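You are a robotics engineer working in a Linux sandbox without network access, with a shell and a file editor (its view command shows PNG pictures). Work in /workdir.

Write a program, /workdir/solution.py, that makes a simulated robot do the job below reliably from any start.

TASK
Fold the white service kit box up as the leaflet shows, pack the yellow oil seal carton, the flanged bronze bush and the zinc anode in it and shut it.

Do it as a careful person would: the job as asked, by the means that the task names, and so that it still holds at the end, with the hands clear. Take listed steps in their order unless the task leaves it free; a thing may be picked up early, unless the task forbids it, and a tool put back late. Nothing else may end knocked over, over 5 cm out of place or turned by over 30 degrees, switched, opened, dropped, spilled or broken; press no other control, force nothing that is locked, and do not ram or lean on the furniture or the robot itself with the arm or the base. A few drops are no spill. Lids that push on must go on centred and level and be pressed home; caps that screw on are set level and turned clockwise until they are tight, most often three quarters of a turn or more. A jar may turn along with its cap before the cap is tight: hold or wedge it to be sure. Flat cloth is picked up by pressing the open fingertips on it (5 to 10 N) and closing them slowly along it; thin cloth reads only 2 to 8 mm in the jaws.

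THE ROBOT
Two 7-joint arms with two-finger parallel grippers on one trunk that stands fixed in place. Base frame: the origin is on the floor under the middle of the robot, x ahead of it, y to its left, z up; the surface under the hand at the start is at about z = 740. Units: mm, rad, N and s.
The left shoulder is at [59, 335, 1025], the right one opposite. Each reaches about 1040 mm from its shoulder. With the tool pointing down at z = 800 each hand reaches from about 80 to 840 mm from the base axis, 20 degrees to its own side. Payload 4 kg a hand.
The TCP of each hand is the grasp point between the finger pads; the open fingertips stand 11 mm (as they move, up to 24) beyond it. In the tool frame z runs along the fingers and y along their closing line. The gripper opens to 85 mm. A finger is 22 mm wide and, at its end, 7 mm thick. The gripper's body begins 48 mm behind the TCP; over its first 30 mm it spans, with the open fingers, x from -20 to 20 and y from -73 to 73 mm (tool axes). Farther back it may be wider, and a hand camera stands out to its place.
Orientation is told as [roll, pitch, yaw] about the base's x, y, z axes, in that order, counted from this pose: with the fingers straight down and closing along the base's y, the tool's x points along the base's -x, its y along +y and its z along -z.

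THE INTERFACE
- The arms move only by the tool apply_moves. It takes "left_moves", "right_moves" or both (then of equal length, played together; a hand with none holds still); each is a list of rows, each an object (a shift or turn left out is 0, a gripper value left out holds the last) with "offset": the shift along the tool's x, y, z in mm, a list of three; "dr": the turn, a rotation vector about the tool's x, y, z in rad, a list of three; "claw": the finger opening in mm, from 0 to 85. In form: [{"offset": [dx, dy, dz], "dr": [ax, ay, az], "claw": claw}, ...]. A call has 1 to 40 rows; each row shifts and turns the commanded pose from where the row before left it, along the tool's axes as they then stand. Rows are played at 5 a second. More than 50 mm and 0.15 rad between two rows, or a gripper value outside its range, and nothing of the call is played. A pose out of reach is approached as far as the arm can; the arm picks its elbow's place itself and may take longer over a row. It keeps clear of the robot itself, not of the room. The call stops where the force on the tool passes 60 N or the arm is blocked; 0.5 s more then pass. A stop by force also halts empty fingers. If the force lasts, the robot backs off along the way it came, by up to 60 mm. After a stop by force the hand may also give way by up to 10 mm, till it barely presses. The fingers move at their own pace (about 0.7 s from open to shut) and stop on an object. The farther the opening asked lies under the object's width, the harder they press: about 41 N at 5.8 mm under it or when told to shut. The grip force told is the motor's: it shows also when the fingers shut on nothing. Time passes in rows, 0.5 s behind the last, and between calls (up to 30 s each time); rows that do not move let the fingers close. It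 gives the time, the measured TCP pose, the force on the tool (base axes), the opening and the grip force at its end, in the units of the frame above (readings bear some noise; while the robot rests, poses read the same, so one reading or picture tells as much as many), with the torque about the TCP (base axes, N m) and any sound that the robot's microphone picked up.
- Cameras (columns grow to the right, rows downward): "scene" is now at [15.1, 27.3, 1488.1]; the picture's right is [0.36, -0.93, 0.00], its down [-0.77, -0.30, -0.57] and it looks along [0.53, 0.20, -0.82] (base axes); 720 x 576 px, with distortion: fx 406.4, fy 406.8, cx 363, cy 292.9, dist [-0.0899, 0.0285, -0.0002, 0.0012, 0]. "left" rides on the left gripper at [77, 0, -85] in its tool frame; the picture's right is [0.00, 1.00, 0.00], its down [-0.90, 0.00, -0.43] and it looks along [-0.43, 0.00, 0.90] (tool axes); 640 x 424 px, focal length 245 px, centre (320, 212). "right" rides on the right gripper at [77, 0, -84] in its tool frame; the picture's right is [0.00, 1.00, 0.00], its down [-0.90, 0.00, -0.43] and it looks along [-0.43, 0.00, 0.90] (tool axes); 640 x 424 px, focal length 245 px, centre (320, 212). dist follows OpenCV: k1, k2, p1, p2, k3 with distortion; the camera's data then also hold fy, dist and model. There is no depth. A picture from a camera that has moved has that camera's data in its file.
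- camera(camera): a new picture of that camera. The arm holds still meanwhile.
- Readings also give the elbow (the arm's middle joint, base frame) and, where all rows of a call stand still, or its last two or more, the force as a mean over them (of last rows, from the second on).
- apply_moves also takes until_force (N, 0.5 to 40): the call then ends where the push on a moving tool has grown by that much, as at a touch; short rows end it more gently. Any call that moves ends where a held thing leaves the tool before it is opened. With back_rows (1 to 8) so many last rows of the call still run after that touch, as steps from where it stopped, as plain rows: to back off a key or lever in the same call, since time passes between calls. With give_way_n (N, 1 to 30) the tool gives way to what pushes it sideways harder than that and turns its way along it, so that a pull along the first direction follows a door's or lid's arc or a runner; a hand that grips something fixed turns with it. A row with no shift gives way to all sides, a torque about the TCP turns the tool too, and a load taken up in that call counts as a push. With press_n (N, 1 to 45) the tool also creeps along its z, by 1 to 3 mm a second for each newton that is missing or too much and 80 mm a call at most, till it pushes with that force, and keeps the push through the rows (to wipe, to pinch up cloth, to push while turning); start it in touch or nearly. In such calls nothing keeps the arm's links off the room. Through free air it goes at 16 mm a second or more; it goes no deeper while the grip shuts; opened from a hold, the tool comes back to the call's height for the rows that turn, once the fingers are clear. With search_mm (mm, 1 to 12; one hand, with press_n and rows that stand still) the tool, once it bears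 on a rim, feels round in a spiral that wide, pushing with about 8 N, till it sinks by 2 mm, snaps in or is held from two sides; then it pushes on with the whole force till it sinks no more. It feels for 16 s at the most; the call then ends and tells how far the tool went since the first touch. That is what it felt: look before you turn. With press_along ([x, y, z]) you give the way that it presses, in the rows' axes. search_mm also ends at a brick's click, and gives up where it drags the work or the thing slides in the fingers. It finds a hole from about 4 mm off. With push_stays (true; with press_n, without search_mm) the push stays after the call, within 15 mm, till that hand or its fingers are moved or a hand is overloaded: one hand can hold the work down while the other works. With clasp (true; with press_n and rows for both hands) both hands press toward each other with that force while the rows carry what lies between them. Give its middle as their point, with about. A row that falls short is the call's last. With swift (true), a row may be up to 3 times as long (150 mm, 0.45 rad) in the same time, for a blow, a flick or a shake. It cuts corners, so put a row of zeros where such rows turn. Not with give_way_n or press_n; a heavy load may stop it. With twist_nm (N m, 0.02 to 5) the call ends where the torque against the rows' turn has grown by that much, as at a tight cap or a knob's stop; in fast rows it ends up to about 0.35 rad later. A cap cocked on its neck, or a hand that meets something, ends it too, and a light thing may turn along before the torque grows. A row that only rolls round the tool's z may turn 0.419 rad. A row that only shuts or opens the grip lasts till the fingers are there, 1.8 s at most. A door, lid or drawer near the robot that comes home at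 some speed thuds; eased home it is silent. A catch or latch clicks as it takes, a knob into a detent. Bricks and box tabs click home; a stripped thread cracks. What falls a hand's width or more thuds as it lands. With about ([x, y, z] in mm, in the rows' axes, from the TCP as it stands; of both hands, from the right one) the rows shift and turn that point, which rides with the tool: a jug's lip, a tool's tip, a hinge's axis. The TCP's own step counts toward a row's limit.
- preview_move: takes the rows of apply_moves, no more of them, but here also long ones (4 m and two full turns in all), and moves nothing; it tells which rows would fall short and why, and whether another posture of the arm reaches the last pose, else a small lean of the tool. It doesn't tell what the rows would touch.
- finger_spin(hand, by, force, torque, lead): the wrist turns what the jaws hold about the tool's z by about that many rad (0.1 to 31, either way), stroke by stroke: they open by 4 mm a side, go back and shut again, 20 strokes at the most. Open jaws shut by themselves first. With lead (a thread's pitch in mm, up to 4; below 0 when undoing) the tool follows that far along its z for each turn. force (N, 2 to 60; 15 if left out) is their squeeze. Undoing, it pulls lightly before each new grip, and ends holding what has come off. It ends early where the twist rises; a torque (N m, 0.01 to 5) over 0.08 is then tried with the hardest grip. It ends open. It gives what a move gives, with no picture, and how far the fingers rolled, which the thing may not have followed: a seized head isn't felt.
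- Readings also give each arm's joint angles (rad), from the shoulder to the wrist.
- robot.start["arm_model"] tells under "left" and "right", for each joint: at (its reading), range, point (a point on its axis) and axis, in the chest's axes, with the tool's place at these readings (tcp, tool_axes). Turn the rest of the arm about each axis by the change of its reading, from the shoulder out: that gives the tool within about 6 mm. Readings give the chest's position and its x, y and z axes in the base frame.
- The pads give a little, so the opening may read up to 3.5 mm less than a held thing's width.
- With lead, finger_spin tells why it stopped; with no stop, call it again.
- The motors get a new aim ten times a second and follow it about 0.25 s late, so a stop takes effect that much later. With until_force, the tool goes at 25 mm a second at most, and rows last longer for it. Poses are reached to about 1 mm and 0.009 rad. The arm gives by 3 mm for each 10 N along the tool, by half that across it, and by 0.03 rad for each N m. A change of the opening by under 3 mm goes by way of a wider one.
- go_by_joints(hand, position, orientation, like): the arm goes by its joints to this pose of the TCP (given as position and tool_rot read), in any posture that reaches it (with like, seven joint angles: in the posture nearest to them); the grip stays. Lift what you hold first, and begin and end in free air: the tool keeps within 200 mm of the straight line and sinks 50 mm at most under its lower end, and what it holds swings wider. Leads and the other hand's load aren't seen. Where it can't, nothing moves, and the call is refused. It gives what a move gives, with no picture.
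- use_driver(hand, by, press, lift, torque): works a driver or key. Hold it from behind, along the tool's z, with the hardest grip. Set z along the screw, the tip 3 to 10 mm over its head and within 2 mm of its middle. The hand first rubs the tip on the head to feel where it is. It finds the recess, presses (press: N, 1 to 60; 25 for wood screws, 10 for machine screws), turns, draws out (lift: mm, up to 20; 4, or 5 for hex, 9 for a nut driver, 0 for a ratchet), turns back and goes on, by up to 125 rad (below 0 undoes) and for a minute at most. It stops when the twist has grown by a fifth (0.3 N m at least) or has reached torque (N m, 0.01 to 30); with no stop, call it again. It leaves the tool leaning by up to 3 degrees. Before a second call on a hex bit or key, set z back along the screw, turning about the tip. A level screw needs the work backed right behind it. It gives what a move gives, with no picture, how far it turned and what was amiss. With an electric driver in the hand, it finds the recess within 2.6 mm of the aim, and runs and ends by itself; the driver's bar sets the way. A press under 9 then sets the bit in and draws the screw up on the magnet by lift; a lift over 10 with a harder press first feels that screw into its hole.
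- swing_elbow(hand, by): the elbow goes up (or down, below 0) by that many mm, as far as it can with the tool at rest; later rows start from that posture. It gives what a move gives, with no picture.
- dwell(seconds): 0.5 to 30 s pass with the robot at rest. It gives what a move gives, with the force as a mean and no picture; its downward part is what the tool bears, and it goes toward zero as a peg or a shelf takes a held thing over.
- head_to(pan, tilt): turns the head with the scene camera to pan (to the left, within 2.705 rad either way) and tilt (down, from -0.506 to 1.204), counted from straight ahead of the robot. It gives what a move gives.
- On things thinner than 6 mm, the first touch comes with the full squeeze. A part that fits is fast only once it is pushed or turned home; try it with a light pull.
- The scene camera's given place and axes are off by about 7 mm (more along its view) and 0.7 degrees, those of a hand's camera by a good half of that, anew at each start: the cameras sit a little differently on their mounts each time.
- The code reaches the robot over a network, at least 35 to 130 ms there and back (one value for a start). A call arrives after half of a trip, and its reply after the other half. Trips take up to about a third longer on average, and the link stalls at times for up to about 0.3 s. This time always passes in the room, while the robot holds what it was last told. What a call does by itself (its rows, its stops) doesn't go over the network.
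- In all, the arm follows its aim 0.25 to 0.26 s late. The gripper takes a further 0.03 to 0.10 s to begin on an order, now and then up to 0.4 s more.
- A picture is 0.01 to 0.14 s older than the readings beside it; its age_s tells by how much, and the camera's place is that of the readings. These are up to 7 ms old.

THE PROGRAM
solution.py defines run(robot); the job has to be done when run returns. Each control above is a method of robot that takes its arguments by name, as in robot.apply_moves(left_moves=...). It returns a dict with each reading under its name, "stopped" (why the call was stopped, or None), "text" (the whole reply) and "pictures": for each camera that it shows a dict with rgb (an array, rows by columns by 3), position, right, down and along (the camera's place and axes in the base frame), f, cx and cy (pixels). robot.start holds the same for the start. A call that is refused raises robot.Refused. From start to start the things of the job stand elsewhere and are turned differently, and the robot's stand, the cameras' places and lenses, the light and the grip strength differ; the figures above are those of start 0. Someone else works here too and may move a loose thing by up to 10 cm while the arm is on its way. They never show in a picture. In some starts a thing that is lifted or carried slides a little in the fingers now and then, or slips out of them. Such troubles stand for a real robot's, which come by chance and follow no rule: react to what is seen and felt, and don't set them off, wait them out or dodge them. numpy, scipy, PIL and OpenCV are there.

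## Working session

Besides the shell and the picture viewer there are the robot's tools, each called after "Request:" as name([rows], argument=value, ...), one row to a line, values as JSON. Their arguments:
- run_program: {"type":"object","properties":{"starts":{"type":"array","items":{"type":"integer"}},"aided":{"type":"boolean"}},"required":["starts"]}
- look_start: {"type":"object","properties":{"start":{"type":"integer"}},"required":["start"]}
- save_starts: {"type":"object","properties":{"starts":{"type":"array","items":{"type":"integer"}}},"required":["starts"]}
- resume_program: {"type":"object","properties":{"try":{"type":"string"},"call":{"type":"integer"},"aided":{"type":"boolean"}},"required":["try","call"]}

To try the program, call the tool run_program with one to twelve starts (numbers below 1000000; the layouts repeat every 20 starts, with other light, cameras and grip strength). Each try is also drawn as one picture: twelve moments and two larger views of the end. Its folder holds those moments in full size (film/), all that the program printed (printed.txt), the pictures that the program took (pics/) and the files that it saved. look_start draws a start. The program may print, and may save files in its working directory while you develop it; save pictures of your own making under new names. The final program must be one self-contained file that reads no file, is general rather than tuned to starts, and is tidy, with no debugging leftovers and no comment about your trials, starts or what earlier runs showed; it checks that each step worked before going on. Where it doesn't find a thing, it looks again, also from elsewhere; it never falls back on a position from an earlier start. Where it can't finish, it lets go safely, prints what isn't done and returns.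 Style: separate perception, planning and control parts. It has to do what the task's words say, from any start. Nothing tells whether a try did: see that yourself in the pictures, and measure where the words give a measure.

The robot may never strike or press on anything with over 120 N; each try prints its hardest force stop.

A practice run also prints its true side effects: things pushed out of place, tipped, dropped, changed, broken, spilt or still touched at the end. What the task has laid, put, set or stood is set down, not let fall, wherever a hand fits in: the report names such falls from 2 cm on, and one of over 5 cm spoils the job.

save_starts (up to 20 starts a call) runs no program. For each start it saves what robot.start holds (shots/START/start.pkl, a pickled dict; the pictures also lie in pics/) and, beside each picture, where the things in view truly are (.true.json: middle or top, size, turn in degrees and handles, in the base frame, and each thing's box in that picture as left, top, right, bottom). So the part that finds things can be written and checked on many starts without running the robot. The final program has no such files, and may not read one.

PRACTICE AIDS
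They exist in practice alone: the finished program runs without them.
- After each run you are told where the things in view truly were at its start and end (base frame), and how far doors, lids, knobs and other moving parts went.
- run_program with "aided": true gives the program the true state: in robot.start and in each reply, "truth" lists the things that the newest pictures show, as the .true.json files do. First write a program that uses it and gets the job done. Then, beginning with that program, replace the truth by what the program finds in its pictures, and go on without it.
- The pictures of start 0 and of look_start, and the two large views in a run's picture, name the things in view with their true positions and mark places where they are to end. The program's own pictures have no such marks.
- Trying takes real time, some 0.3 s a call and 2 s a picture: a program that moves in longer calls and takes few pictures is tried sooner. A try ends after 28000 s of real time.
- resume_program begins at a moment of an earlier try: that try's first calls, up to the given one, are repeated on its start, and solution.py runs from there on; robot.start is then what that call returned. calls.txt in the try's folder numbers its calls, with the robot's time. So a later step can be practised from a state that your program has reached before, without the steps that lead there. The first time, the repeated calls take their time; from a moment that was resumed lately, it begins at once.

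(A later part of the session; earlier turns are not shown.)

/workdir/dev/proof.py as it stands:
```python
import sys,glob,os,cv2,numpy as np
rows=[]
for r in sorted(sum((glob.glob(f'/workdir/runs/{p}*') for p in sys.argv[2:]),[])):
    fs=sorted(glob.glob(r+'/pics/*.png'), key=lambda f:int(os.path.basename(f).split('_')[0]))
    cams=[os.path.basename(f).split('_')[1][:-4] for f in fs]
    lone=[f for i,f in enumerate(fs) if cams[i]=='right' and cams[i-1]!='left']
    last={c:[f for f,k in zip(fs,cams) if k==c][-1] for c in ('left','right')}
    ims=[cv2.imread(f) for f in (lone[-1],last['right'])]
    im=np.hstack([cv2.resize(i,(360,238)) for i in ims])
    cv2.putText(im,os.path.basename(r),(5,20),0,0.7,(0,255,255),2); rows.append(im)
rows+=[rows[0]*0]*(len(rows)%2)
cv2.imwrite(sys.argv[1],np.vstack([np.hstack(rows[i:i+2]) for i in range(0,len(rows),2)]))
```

View /tmp/p1.png

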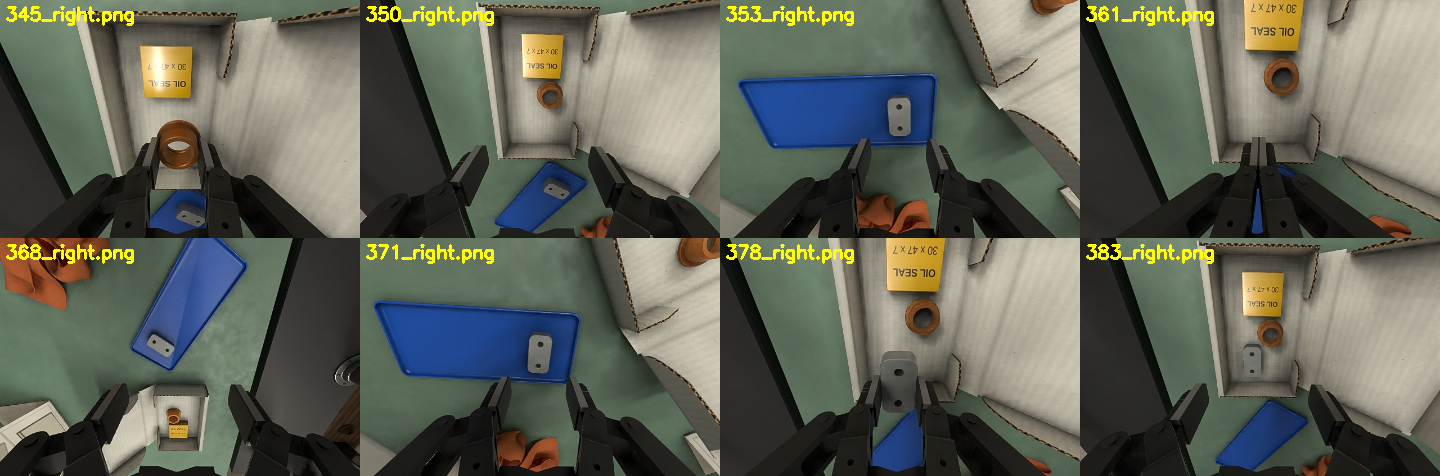

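Request:
run_program(starts=[2002,2107,2214,2315,2416,2518])

```text
start 2002: the program ran to its end; ended at 628 s after 376 calls; force stops 0; side effects: none; picture: runs/072_start2002/film.png
truly, at the start (base frame, mm): white service kit box middle [497.0, 185.0, 741.0], turned -24.0 degrees; yellow oil seal carton middle [384.0, -73.0, 753.0], turned 4.0 degrees; white service kit box inside top [498.0, 187.0, 743.0], turned -24.0 degrees; flanged bronze bush middle [390.0, -155.0, 755.0], turned 4.0 degrees; zinc anode middle [396.0, -235.0, 753.0], turned 4.0 degrees; blue picking tray middle [390.0, -155.0, 745.0], turned 4.0 degrees; white service kit box back wall middle [533.0, 263.0, 741.0], turned to -0.0 degrees (shut 90.0, open 0.0); orange towel middle [630.0, -291.0, 761.0]; white service kit box left side middle [385.0, 236.0, 741.0], turned to 0.0 degrees (shut 90.0, open 0.0); white service kit box left back ear middle [420.0, 314.0, 741.0], turned to 0.0 degrees (shut 90.0, open 0.0); white service kit box lid middle [566.0, 337.0, 741.0], turned to -0.0 degrees (shut 90.0, open 0.0); white service kit box front wall middle [462.0, 107.0, 741.0], turned to -0.0 degrees (shut 90.0, open 0.0); white service kit box wall top middle [451.0, 84.0, 741.0], turned to -0.0 degrees (shut 90.0, open 0.0); white service kit box right side middle [609.0, 134.0, 741.0], turned to 0.0 degrees (shut 90.0, open 0.0); white service kit box right back ear middle [644.0, 212.0, 741.0], turned to 0.0 degrees (shut 90.0, open 0.0); white service kit box left lid wing middle [464.0, 386.0, 741.0], turned to 0.0 degrees (shut 90.0, open 0.0)
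truly, at the end (base frame, mm): white service kit box middle [378.0, 120.0, 741.0], turned -89.0 degrees; white service kit box inside top [380.0, 120.0, 743.0], turned -89.0 degrees; blue picking tray middle [390.0, -155.0, 745.0], turned 4.0 degrees; white service kit box right lid wing middle [384.0, 26.0, 767.0], turned to 98.1 degrees (shut 90.0, open 0.0); white service kit box right side middle [379.0, 20.0, 763.0], turned to 91.5 degrees (shut 90.0, open 0.0); white service kit box right back ear middle [440.0, 45.0, 762.0], turned to 89.4 degrees (shut 90.0, open 0.0); white service kit box left lid wing middle [381.0, 215.0, 767.0], turned to 100.0 degrees (shut 90.0, open 0.0); white service kit box left side middle [377.0, 221.0, 763.0], turned to 91.5 degrees (shut 90.0, open 0.0); white service kit box lid middle [385.0, 121.0, 783.0], turned to 94.4 degrees (shut 90.0, open 0.0); white service kit box back wall middle [443.0, 121.0, 763.0], turned to 87.2 degrees (shut 90.0, open 0.0); white service kit box wall top middle [317.0, 120.0, 784.0], turned to 93.5 degrees (shut 90.0, open 0.0); white service kit box lid flap middle [325.0, 120.0, 764.0], turned to 85.1 degrees (shut 90.0, open 0.0); white service kit box inner wall middle [321.0, 120.0, 763.0], turned to 85.6 degrees (shut 90.0, open 0.0); white service kit box front wall middle [314.0, 120.0, 763.0], turned to 89.3 degrees (shut 90.0, open 0.0); orange towel middle [630.0, -291.0, 761.0]; leaflet middle [834.0, 255.0, 873.0], turned -101.0 degrees
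truly, parts that move: white service kit box back wall turns from 90 (shut) to 0 (open) degrees: -0 at the start, -0.1 to 90.6 on the way, 87.2 at the end; white service kit box left side turns from 90 (shut) to 0 (open) degrees: 0 at the start, 0 to 148.3 on the way, 91.5 at the end; white service kit box left back ear turns from 90 (shut) to 0 (open) degrees: 0 at the start, -35.3 to 158.2 on the way, 90.1 at the end; white service kit box lid turns from 90 (shut) to 0 (open) degrees: -0 at the start, -0.2 to 94.4 on the way, 94.4 at the end; white service kit box front wall turns from 90 (shut) to 0 (open) degrees: -0 at the start, -0 to 90.7 on the way, 89.3 at the end; white service kit box wall top turns from 90 (shut) to 0 (open) degrees: -0 at the start, -0 to 98.7 on the way, 93.5 at the end; white service kit box right side turns from 90 (shut) to 0 (open) degrees: 0 at the start, 0 to 147.7 on the way, 91.5 at the end; white service kit box right back ear turns from 90 (shut) to 0 (open) degrees: 0 at the start, -32.4 to 157.2 on the way, 89.4 at the end
The box is folded, packed and shut.

start 2107: the program ran to its end; ended at 654 s after 371 calls; force stops 0; side effects: none; picture: runs/072_start2107/film.png
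truly, at the start (base frame, mm): white service kit box middle [461.0, 93.0, 741.0], turned 5.0 degrees; yellow oil seal carton middle [423.0, -253.0, 753.0], turned 85.0 degrees; white service kit box inside top [460.0, 95.0, 743.0], turned 5.0 degrees; flanged bronze bush middle [505.0, -260.0, 755.0], turned 85.0 degrees; zinc anode middle [584.0, -266.0, 753.0], turned 85.0 degrees; orange towel middle [580.0, -441.0, 761.0]; blue picking tray middle [505.0, -260.0, 745.0], turned 85.0 degrees; white service kit box back wall middle [453.0, 179.0, 741.0], turned to -0.0 degrees (shut 90.0, open 0.0); white service kit box left back ear middle [331.0, 168.0, 741.0], turned to 0.0 degrees (shut 90.0, open 0.0); white service kit box left side middle [338.0, 83.0, 741.0], turned to 0.0 degrees (shut 90.0, open 0.0); white service kit box lid middle [447.0, 259.0, 741.0], turned to -0.0 degrees (shut 90.0, open 0.0); white service kit box front wall middle [468.0, 8.0, 741.0], turned to -0.0 degrees (shut 90.0, open 0.0); grey boot sock middle [547.0, -603.0, 769.0]; white service kit box right back ear middle [576.0, 188.0, 741.0], turned to 0.0 degrees (shut 90.0, open 0.0); white service kit box left lid wing middle [334.0, 252.0, 741.0], turned to 0.0 degrees (shut 90.0, open 0.0); white service kit box right side middle [583.0, 103.0, 741.0], turned to 0.0 degrees (shut 90.0, open 0.0)
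truly, at the end (base frame, mm): white service kit box middle [332.0, 98.0, 741.0], turned -89.0 degrees; white service kit box inside top [334.0, 98.0, 743.0], turned -89.0 degrees; white service kit box right lid wing middle [339.0, 3.0, 767.0], turned to 96.8 degrees (shut 90.0, open 0.0); white service kit box right side middle [334.0, -3.0, 763.0], turned to 91.5 degrees (shut 90.0, open 0.0); white service kit box right back ear middle [395.0, 23.0, 762.0], turned to 89.4 degrees (shut 90.0, open 0.0); white service kit box left lid wing middle [334.0, 194.0, 767.0], turned to 95.7 degrees (shut 90.0, open 0.0); white service kit box left back ear middle [391.0, 176.0, 762.0], turned to 89.4 degrees (shut 90.0, open 0.0); white service kit box left side middle [330.0, 199.0, 763.0], turned to 91.6 degrees (shut 90.0, open 0.0); white service kit box lid middle [339.0, 98.0, 783.0], turned to 94.0 degrees (shut 90.0, open 0.0); white service kit box back wall middle [397.0, 100.0, 763.0], turned to 87.2 degrees (shut 90.0, open 0.0); blue picking tray middle [505.0, -260.0, 745.0], turned 85.0 degrees; white service kit box wall top middle [271.0, 97.0, 784.0], turned to 91.9 degrees (shut 90.0, open 0.0); white service kit box lid flap middle [279.0, 97.0, 765.0], turned to 85.5 degrees (shut 90.0, open 0.0); white service kit box inner wall middle [275.0, 97.0, 763.0], turned to 87.1 degrees (shut 90.0, open 0.0); white service kit box front wall middle [268.0, 97.0, 763.0], turned to 89.3 degrees (shut 90.0, open 0.0); orange towel middle [580.0, -441.0, 761.0]
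truly, parts that move: white service kit box back wall turns from 90 (shut) to 0 (open) degrees: -0 at the start, -0.1 to 90.6 on the way, 87.2 at the end; white service kit box left back ear turns from 90 (shut) to 0 (open) degrees: 0 at the start, -53.8 to 159.3 on the way, 89.4 at the end; white service kit box left side turns from 90 (shut) to 0 (open) degrees: 0 at the start, 0 to 153.2 on the way, 91.6 at the end; white service kit box lid turns from 90 (shut) to 0 (open) degrees: -0 at the start, -0.2 to 94 on the way, 94 at the end; white service kit box front wall turns from 90 (shut) to 0 (open) degrees: -0 at the start, -0 to 90.6 on the way, 89.3 at the end; white service kit box right back ear turns from 90 (shut) to 0 (open) degrees: 0 at the start, -39 to 157.1 on the way, 89.4 at the end; white service kit box left lid wing turns from 90 (shut) to 0 (open) degrees: 0 at the start, 0 to 163.1 on the way, 95.7 at the end; white service kit box right side turns from 90 (shut) to 0 (open) degrees: 0 at the start, -0.1 to 149.2 on the way, 91.5 at the end
The box is folded, packed and shut.

start 2214: the program ran to its end; ended at 673 s after 387 calls; force stops 0; side effects: none; picture: runs/072_start2214/film.png
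truly, at the start (base frame, mm): white service kit box middle [596.0, 137.0, 741.0], turned -25.0 degrees; yellow oil seal carton middle [607.0, -185.0, 753.0], turned 105.0 degrees; white service kit box inside top [597.0, 139.0, 743.0], turned -25.0 degrees; flanged bronze bush middle [686.0, -163.0, 755.0], turned 105.0 degrees; zinc anode middle [763.0, -142.0, 753.0], turned 105.0 degrees; white service kit box left side middle [485.0, 190.0, 741.0], turned to 0.0 degrees (shut 90.0, open 0.0); white service kit box left back ear middle [521.0, 267.0, 741.0], turned to 0.0 degrees (shut 90.0, open 0.0); white service kit box left front ear middle [447.0, 110.0, 741.0], turned to -0.0 degrees (shut 90.0, open 0.0); white service kit box back wall middle [633.0, 215.0, 741.0], turned to -0.0 degrees (shut 90.0, open 0.0); white service kit box left lid wing middle [566.0, 338.0, 741.0], turned to 0.0 degrees (shut 90.0, open 0.0); white service kit box front wall middle [559.0, 59.0, 741.0], turned to -0.0 degrees (shut 90.0, open 0.0); white service kit box wall top middle [549.0, 37.0, 741.0], turned to -0.0 degrees (shut 90.0, open 0.0); white service kit box lid middle [667.0, 287.0, 741.0], turned to -0.0 degrees (shut 90.0, open 0.0); white service kit box inner wall middle [538.0, 15.0, 741.0], turned to 0.0 degrees (shut 90.0, open 0.0); blue picking tray middle [686.0, -163.0, 745.0], turned 105.0 degrees; white service kit box right side middle [707.0, 84.0, 741.0], turned to 0.0 degrees (shut 90.0, open 0.0)
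truly, at the end (base frame, mm): white service kit box inside top [452.0, 140.0, 743.0], turned -89.0 degrees; white service kit box right lid wing middle [457.0, 45.0, 767.0], turned to 97.7 degrees (shut 90.0, open 0.0); white service kit box right side middle [452.0, 39.0, 763.0], turned to 91.5 degrees (shut 90.0, open 0.0); white service kit box right back ear middle [513.0, 65.0, 762.0], turned to 89.4 degrees (shut 90.0, open 0.0); white service kit box left back ear middle [509.0, 218.0, 762.0], turned to 89.4 degrees (shut 90.0, open 0.0); white service kit box left side middle [448.0, 241.0, 763.0], turned to 91.6 degrees (shut 90.0, open 0.0); white service kit box lid middle [457.0, 140.0, 783.0], turned to 94.2 degrees (shut 90.0, open 0.0); white service kit box back wall middle [515.0, 141.0, 763.0], turned to 87.2 degrees (shut 90.0, open 0.0); blue picking tray middle [686.0, -163.0, 745.0], turned 105.0 degrees; white service kit box wall top middle [389.0, 139.0, 784.0], turned to 93.1 degrees (shut 90.0, open 0.0); white service kit box lid flap middle [397.0, 139.0, 764.0], turned to 85.3 degrees (shut 90.0, open 0.0); white service kit box inner wall middle [393.0, 139.0, 763.0], turned to 86.0 degrees (shut 90.0, open 0.0); white service kit box front wall middle [386.0, 138.0, 763.0], turned to 89.3 degrees (shut 90.0, open 0.0)
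truly, parts that move: white service kit box left side turns from 90 (shut) to 0 (open) degrees: 0 at the start, 0 to 153.5 on the way, 91.6 at the end; white service kit box left back ear turns from 90 (shut) to 0 (open) degrees: 0 at the start, -54.7 to 155.5 on the way, 89.4 at the end; white service kit box left front ear turns from 90 (shut) to 0 (open) degrees: -0 at the start, -54.7 to 158.3 on the way, 89.6 at the end; white service kit box back wall turns from 90 (shut) to 0 (open) degrees: -0 at the start, -0 to 90.6 on the way, 87.2 at the end; white service kit box left lid wing turns from 90 (shut) to 0 (open) degrees: 0 at the start, 0 to 166.8 on the way, 98 at the end; white service kit box front wall turns from 90 (shut) to 0 (open) degrees: -0 at the start, -0 to 90.6 on the way, 89.3 at the end; white service kit box wall top turns from 90 (shut) to 0 (open) degrees: -0 at the start, -0.3 to 98.6 on the way, 93.1 at the end; white service kit box lid turns from 90 (shut) to 0 (open) degrees: -0 at the start, -0.1 to 94.2 on the way, 94.2 at the end
The box is folded, packed and shut.

start 2315: the program ran to its end; ended at 657 s after 387 calls; force stops 0; side effects: none; picture: runs/072_start2315/film.png
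truly, at the start (base frame, mm): white service kit box middle [378.0, 142.0, 741.0], turned -21.0 degrees; yellow oil seal carton middle [510.0, -123.0, 753.0], turned -97.0 degrees; white service kit box inside top [378.0, 143.0, 743.0], turned -21.0 degrees; flanged bronze bush middle [428.0, -112.0, 755.0], turned -97.0 degrees; zinc anode middle [349.0, -102.0, 753.0], turned -97.0 degrees; white service kit box right lid wing middle [544.0, 259.0, 741.0], turned to 0.0 degrees (shut 90.0, open 0.0); blue picking tray middle [428.0, -112.0, 745.0], turned -97.0 degrees; white service kit box lid middle [438.0, 297.0, 741.0], turned to -0.0 degrees (shut 90.0, open 0.0); white service kit box right back ear middle [523.0, 177.0, 741.0], turned to 0.0 degrees (shut 90.0, open 0.0); white service kit box back wall middle [409.0, 222.0, 741.0], turned to -0.0 degrees (shut 90.0, open 0.0); orange towel middle [580.0, -341.0, 761.0]; white service kit box lid flap middle [465.0, 368.0, 741.0], turned to 0.0 degrees (shut 90.0, open 0.0); white service kit box right side middle [492.0, 97.0, 741.0], turned to 0.0 degrees (shut 90.0, open 0.0); white service kit box left lid wing middle [334.0, 340.0, 741.0], turned to 0.0 degrees (shut 90.0, open 0.0); white service kit box left back ear middle [294.0, 266.0, 741.0], turned to 0.0 degrees (shut 90.0, open 0.0); white service kit box right front ear middle [460.0, 15.0, 741.0], turned to -0.0 degrees (shut 90.0, open 0.0)
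truly, at the end (base frame, mm): white service kit box inside top [326.0, 118.0, 743.0], turned -83.0 degrees; blue picking tray middle [429.0, -112.0, 745.0], turned -97.0 degrees; white service kit box right lid wing middle [341.0, 24.0, 767.0], turned to 95.1 degrees (shut 90.0, open 0.0); white service kit box right side middle [337.0, 18.0, 763.0], turned to 91.5 degrees (shut 90.0, open 0.0); white service kit box right back ear middle [394.0, 50.0, 762.0], turned to 89.4 degrees (shut 90.0, open 0.0); white service kit box left back ear middle [375.0, 202.0, 762.0], turned to 89.4 degrees (shut 90.0, open 0.0); white service kit box left lid wing middle [317.0, 213.0, 767.0], turned to 95.6 degrees (shut 90.0, open 0.0); white service kit box left side middle [311.0, 218.0, 763.0], turned to 91.6 degrees (shut 90.0, open 0.0); white service kit box lid middle [331.0, 119.0, 782.0], turned to 94.7 degrees (shut 90.0, open 0.0); white service kit box back wall middle [389.0, 126.0, 763.0], turned to 87.2 degrees (shut 90.0, open 0.0); white service kit box wall top middle [263.0, 110.0, 784.0], turned to 93.7 degrees (shut 90.0, open 0.0); white service kit box lid flap middle [272.0, 111.0, 763.0], turned to 84.8 degrees (shut 90.0, open 0.0); white service kit box inner wall middle [267.0, 111.0, 763.0], turned to 85.4 degrees (shut 90.0, open 0.0); white service kit box front wall middle [260.0, 110.0, 763.0], turned to 89.3 degrees (shut 90.0, open 0.0); orange towel middle [580.0, -341.0, 761.0]; leaflet middle [784.0, 255.0, 873.0], turned -95.0 degrees
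truly, parts that move: white service kit box right lid wing turns from 90 (shut) to 0 (open) degrees: 0 at the start, 0 to 161.9 on the way, 95.1 at the end; white service kit box lid turns from 90 (shut) to 0 (open) degrees: -0 at the start, -0.1 to 94.7 on the way, 94.7 at the end; white service kit box right back ear turns from 90 (shut) to 0 (open) degrees: 0 at the start, -38.8 to 158.5 on the way, 89.4 at the end; white service kit box back wall turns from 90 (shut) to 0 (open) degrees: -0 at the start, -0.1 to 90.6 on the way, 87.2 at the end; white service kit box lid flap turns from 90 (shut) to 0 (open) degrees: 0 at the start, 0 to 107.6 on the way, 84.8 at the end; white service kit box right side turns from 90 (shut) to 0 (open) degrees: 0 at the start, -0.1 to 149.2 on the way, 91.5 at the end; white service kit box left lid wing turns from 90 (shut) to 0 (open) degrees: 0 at the start, 0 to 162.7 on the way, 95.6 at the end; white service kit box left back ear turns from 90 (shut) to 0 (open) degrees: 0 at the start, -52.7 to 157.7 on the way, 89.4 at the end
The box is folded, packed and shut.

start 2416: the program ran to its end; ended at 665 s after 386 calls; force stops 0; side effects: none; picture: runs/072_start2416/film.png
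truly, at the start (base frame, mm): white service kit box middle [521.0, 204.0, 741.0], turned -16.0 degrees; yellow oil seal carton middle [689.0, -44.0, 753.0], turned -92.0 degrees; white service kit box inside top [521.0, 206.0, 743.0], turned -16.0 degrees; flanged bronze bush middle [607.0, -41.0, 755.0], turned -92.0 degrees; zinc anode middle [527.0, -38.0, 753.0], turned -92.0 degrees; blue picking tray middle [607.0, -41.0, 745.0], turned -92.0 degrees; white service kit box back wall middle [545.0, 286.0, 741.0], turned to -0.0 degrees (shut 90.0, open 0.0); white service kit box left side middle [402.0, 239.0, 741.0], turned to 0.0 degrees (shut 90.0, open 0.0); white service kit box left back ear middle [427.0, 320.0, 741.0], turned to 0.0 degrees (shut 90.0, open 0.0); white service kit box front wall middle [497.0, 122.0, 741.0], turned to -0.0 degrees (shut 90.0, open 0.0); orange towel middle [680.0, -341.0, 761.0]; white service kit box lid middle [567.0, 364.0, 741.0], turned to -0.0 degrees (shut 90.0, open 0.0); white service kit box left front ear middle [378.0, 154.0, 741.0], turned to -0.0 degrees (shut 90.0, open 0.0); white service kit box left lid wing middle [460.0, 398.0, 741.0], turned to 0.0 degrees (shut 90.0, open 0.0); white service kit box wall top middle [490.0, 98.0, 741.0], turned to -0.0 degrees (shut 90.0, open 0.0); white service kit box inner wall middle [483.0, 74.0, 741.0], turned to 0.0 degrees (shut 90.0, open 0.0)
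truly, at the end (base frame, mm): white service kit box middle [395.0, 201.0, 741.0], turned -88.0 degrees; white service kit box inside top [396.0, 202.0, 743.0], turned -88.0 degrees; white service kit box right lid wing middle [403.0, 107.0, 768.0], turned to 98.2 degrees (shut 90.0, open 0.0); white service kit box right side middle [398.0, 101.0, 763.0], turned to 91.5 degrees (shut 90.0, open 0.0); white service kit box right back ear middle [458.0, 127.0, 762.0], turned to 89.4 degrees (shut 90.0, open 0.0); white service kit box left lid wing middle [396.0, 297.0, 768.0], turned to 97.2 degrees (shut 90.0, open 0.0); white service kit box left back ear middle [453.0, 280.0, 762.0], turned to 89.4 degrees (shut 90.0, open 0.0); white service kit box left side middle [391.0, 302.0, 763.0], turned to 91.6 degrees (shut 90.0, open 0.0); blue picking tray middle [607.0, -41.0, 745.0], turned -92.0 degrees; white service kit box lid middle [402.0, 202.0, 783.0], turned to 93.9 degrees (shut 90.0, open 0.0); white service kit box back wall middle [460.0, 204.0, 763.0], turned to 87.2 degrees (shut 90.0, open 0.0); white service kit box wall top middle [334.0, 199.0, 785.0], turned to 89.9 degrees (shut 90.0, open 0.0); white service kit box lid flap middle [342.0, 200.0, 765.0], turned to 85.5 degrees (shut 90.0, open 0.0); white service kit box inner wall middle [337.0, 199.0, 763.0], turned to 89.2 degrees (shut 90.0, open 0.0); white service kit box front wall middle [330.0, 199.0, 763.0], turned to 89.3 degrees (shut 90.0, open 0.0); orange towel middle [680.0, -341.0, 761.0]
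truly, parts that move: white service kit box back wall turns from 90 (shut) to 0 (open) degrees: -0 at the start, -0.1 to 90.6 on the way, 87.2 at the end; white service kit box left side turns from 90 (shut) to 0 (open) degrees: 0 at the start, -0.1 to 155.7 on the way, 91.6 at the end; white service kit box left back ear turns from 90 (shut) to 0 (open) degrees: 0 at the start, -62.4 to 158.6 on the way, 89.4 at the end; white service kit box front wall turns from 90 (shut) to 0 (open) degrees: -0 at the start, -0 to 90.6 on the way, 89.3 at the end; white service kit box lid turns from 90 (shut) to 0 (open) degrees: -0 at the start, -0.1 to 93.9 on the way, 93.9 at the end; white service kit box left front ear turns from 90 (shut) to 0 (open) degrees: -0 at the start, -62.5 to 158.4 on the way, 89.6 at the end; white service kit box left lid wing turns from 90 (shut) to 0 (open) degrees: 0 at the start, 0 to 165.1 on the way, 97.2 at the end; white service kit box wall top turns from 90 (shut) to 0 (open) degrees: -0 at the start, -0 to 98.8 on the way, 89.9 at the end
The box is folded, packed and shut.

start 2518: the program ran to its end; ended at 636 s after 372 calls; force stops 0; side effects: none; picture: runs/072_start2518/film.png
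truly, at the start (base frame, mm): white service kit box middle [400.0, 187.0, 741.0], turned -31.0 degrees; yellow oil seal carton middle [408.0, -175.0, 753.0], turned 20.0 degrees; white service kit box inside top [401.0, 188.0, 743.0], turned -31.0 degrees; flanged bronze bush middle [436.0, -252.0, 755.0], turned 20.0 degrees; zinc anode middle [463.0, -327.0, 753.0], turned 20.0 degrees; orange towel middle [630.0, -341.0, 761.0]; white service kit box right back ear middle [549.0, 197.0, 741.0], turned to 0.0 degrees (shut 90.0, open 0.0); blue picking tray middle [436.0, -252.0, 745.0], turned 20.0 degrees; white service kit box right side middle [506.0, 124.0, 741.0], turned to 0.0 degrees (shut 90.0, open 0.0); grey boot sock middle [597.0, -503.0, 769.0]; white service kit box back wall middle [444.0, 260.0, 741.0], turned to -0.0 degrees (shut 90.0, open 0.0); white service kit box right lid wing middle [584.0, 274.0, 741.0], turned to 0.0 degrees (shut 90.0, open 0.0); white service kit box lid middle [485.0, 329.0, 741.0], turned to -0.0 degrees (shut 90.0, open 0.0); white service kit box right front ear middle [460.0, 48.0, 741.0], turned to -0.0 degrees (shut 90.0, open 0.0); shallow grey crate middle [660.0, -510.0, 762.0], turned -90.0 degrees; white service kit box front wall middle [356.0, 113.0, 741.0], turned to -0.0 degrees (shut 90.0, open 0.0)
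truly, at the end (base frame, mm): white service kit box inside top [387.0, 110.0, 743.0], turned -89.0 degrees; white service kit box right lid wing middle [391.0, 14.0, 767.0], turned to 96.0 degrees (shut 90.0, open 0.0); white service kit box right side middle [387.0, 9.0, 763.0], turned to 91.5 degrees (shut 90.0, open 0.0); white service kit box right back ear middle [447.0, 34.0, 762.0], turned to 89.4 degrees (shut 90.0, open 0.0); blue picking tray middle [436.0, -252.0, 745.0], turned 20.0 degrees; white service kit box left back ear middle [445.0, 187.0, 762.0], turned to 89.4 degrees (shut 90.0, open 0.0); white service kit box left side middle [384.0, 210.0, 763.0], turned to 91.6 degrees (shut 90.0, open 0.0); white service kit box lid middle [392.0, 110.0, 783.0], turned to 93.9 degrees (shut 90.0, open 0.0); white service kit box back wall middle [450.0, 110.0, 763.0], turned to 87.2 degrees (shut 90.0, open 0.0); white service kit box wall top middle [324.0, 109.0, 785.0], turned to 89.8 degrees (shut 90.0, open 0.0); white service kit box lid flap middle [333.0, 109.0, 765.0], turned to 85.5 degrees (shut 90.0, open 0.0); white service kit box inner wall middle [328.0, 109.0, 763.0], turned to 89.2 degrees (shut 90.0, open 0.0); white service kit box front wall middle [321.0, 109.0, 763.0], turned to 89.3 degrees (shut 90.0, open 0.0); orange towel middle [630.0, -341.0, 761.0]; leaflet middle [836.0, 95.0, 873.0], turned -86.0 degrees
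truly, parts that move: white service kit box right back ear turns from 90 (shut) to 0 (open) degrees: 0 at the start, -38 to 158.9 on the way, 89.4 at the end; white service kit box right side turns from 90 (shut) to 0 (open) degrees: 0 at the start, 0 to 149 on the way, 91.5 at the end; white service kit box back wall turns from 90 (shut) to 0 (open) degrees: -0 at the start, -0 to 90.6 on the way, 87.2 at the end; white service kit box right lid wing turns from 90 (shut) to 0 (open) degrees: 0 at the start, 0 to 163.2 on the way, 96 at the end; white service kit box lid turns from 90 (shut) to 0 (open) degrees: -0 at the start, -0.2 to 94 on the way, 93.9 at the end; white service kit box right front ear turns from 90 (shut) to 0 (open) degrees: -0 at the start, -38.1 to 158.7 on the way, 89.6 at the end; white service kit box front wall turns from 90 (shut) to 0 (open) degrees: -0 at the start, -0 to 90.6 on the way, 89.3 at the end; white service kit box left lid wing turns from 90 (shut) to 0 (open) degrees: 0 at the start, 0 to 168.1 on the way, 99 at the end
The box is folded, packed and shut.
```

```bash
cd /workdir; python3 dev/proof.py /tmp/p1.png 072; cmp solution.py dev/solution_070.py && echo same; grep -nE "open\(|pickle|truth|AID|imwrite|TODO|trial|start [0-9]" solution.py; grep -c "" solution.py; grep -n "^ *#" solution.py | grep -v "====\|----" ; cat runs/07[012]*/printed.txt | sort | uniq -c
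```

```text
same
1916
20:# Model
202:# Perception
579:# Planning
1151:# Control
1354:# The job
     20 The box is folded, packed and shut.
      1 Try 1 to pack the zinc anode: the zinc anode is not between the fingers.
```

View /tmp/p1.png

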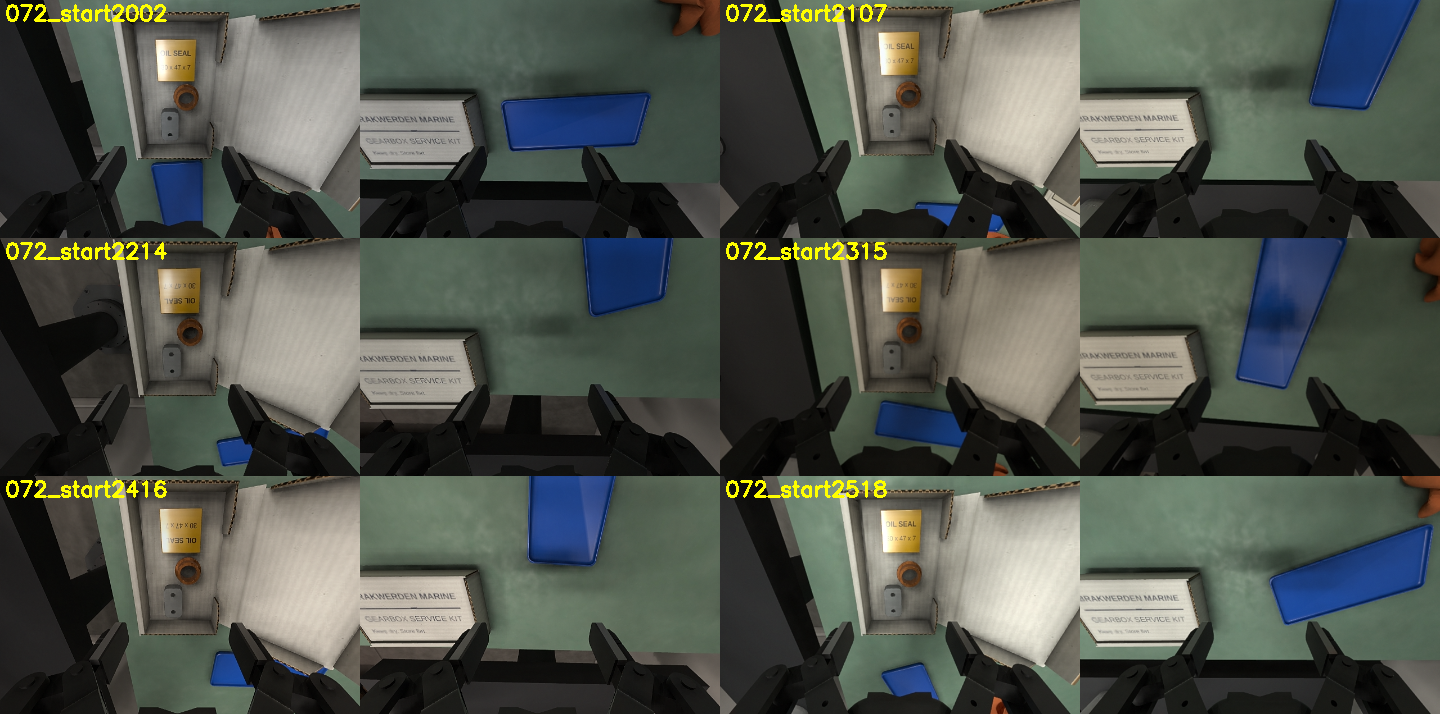

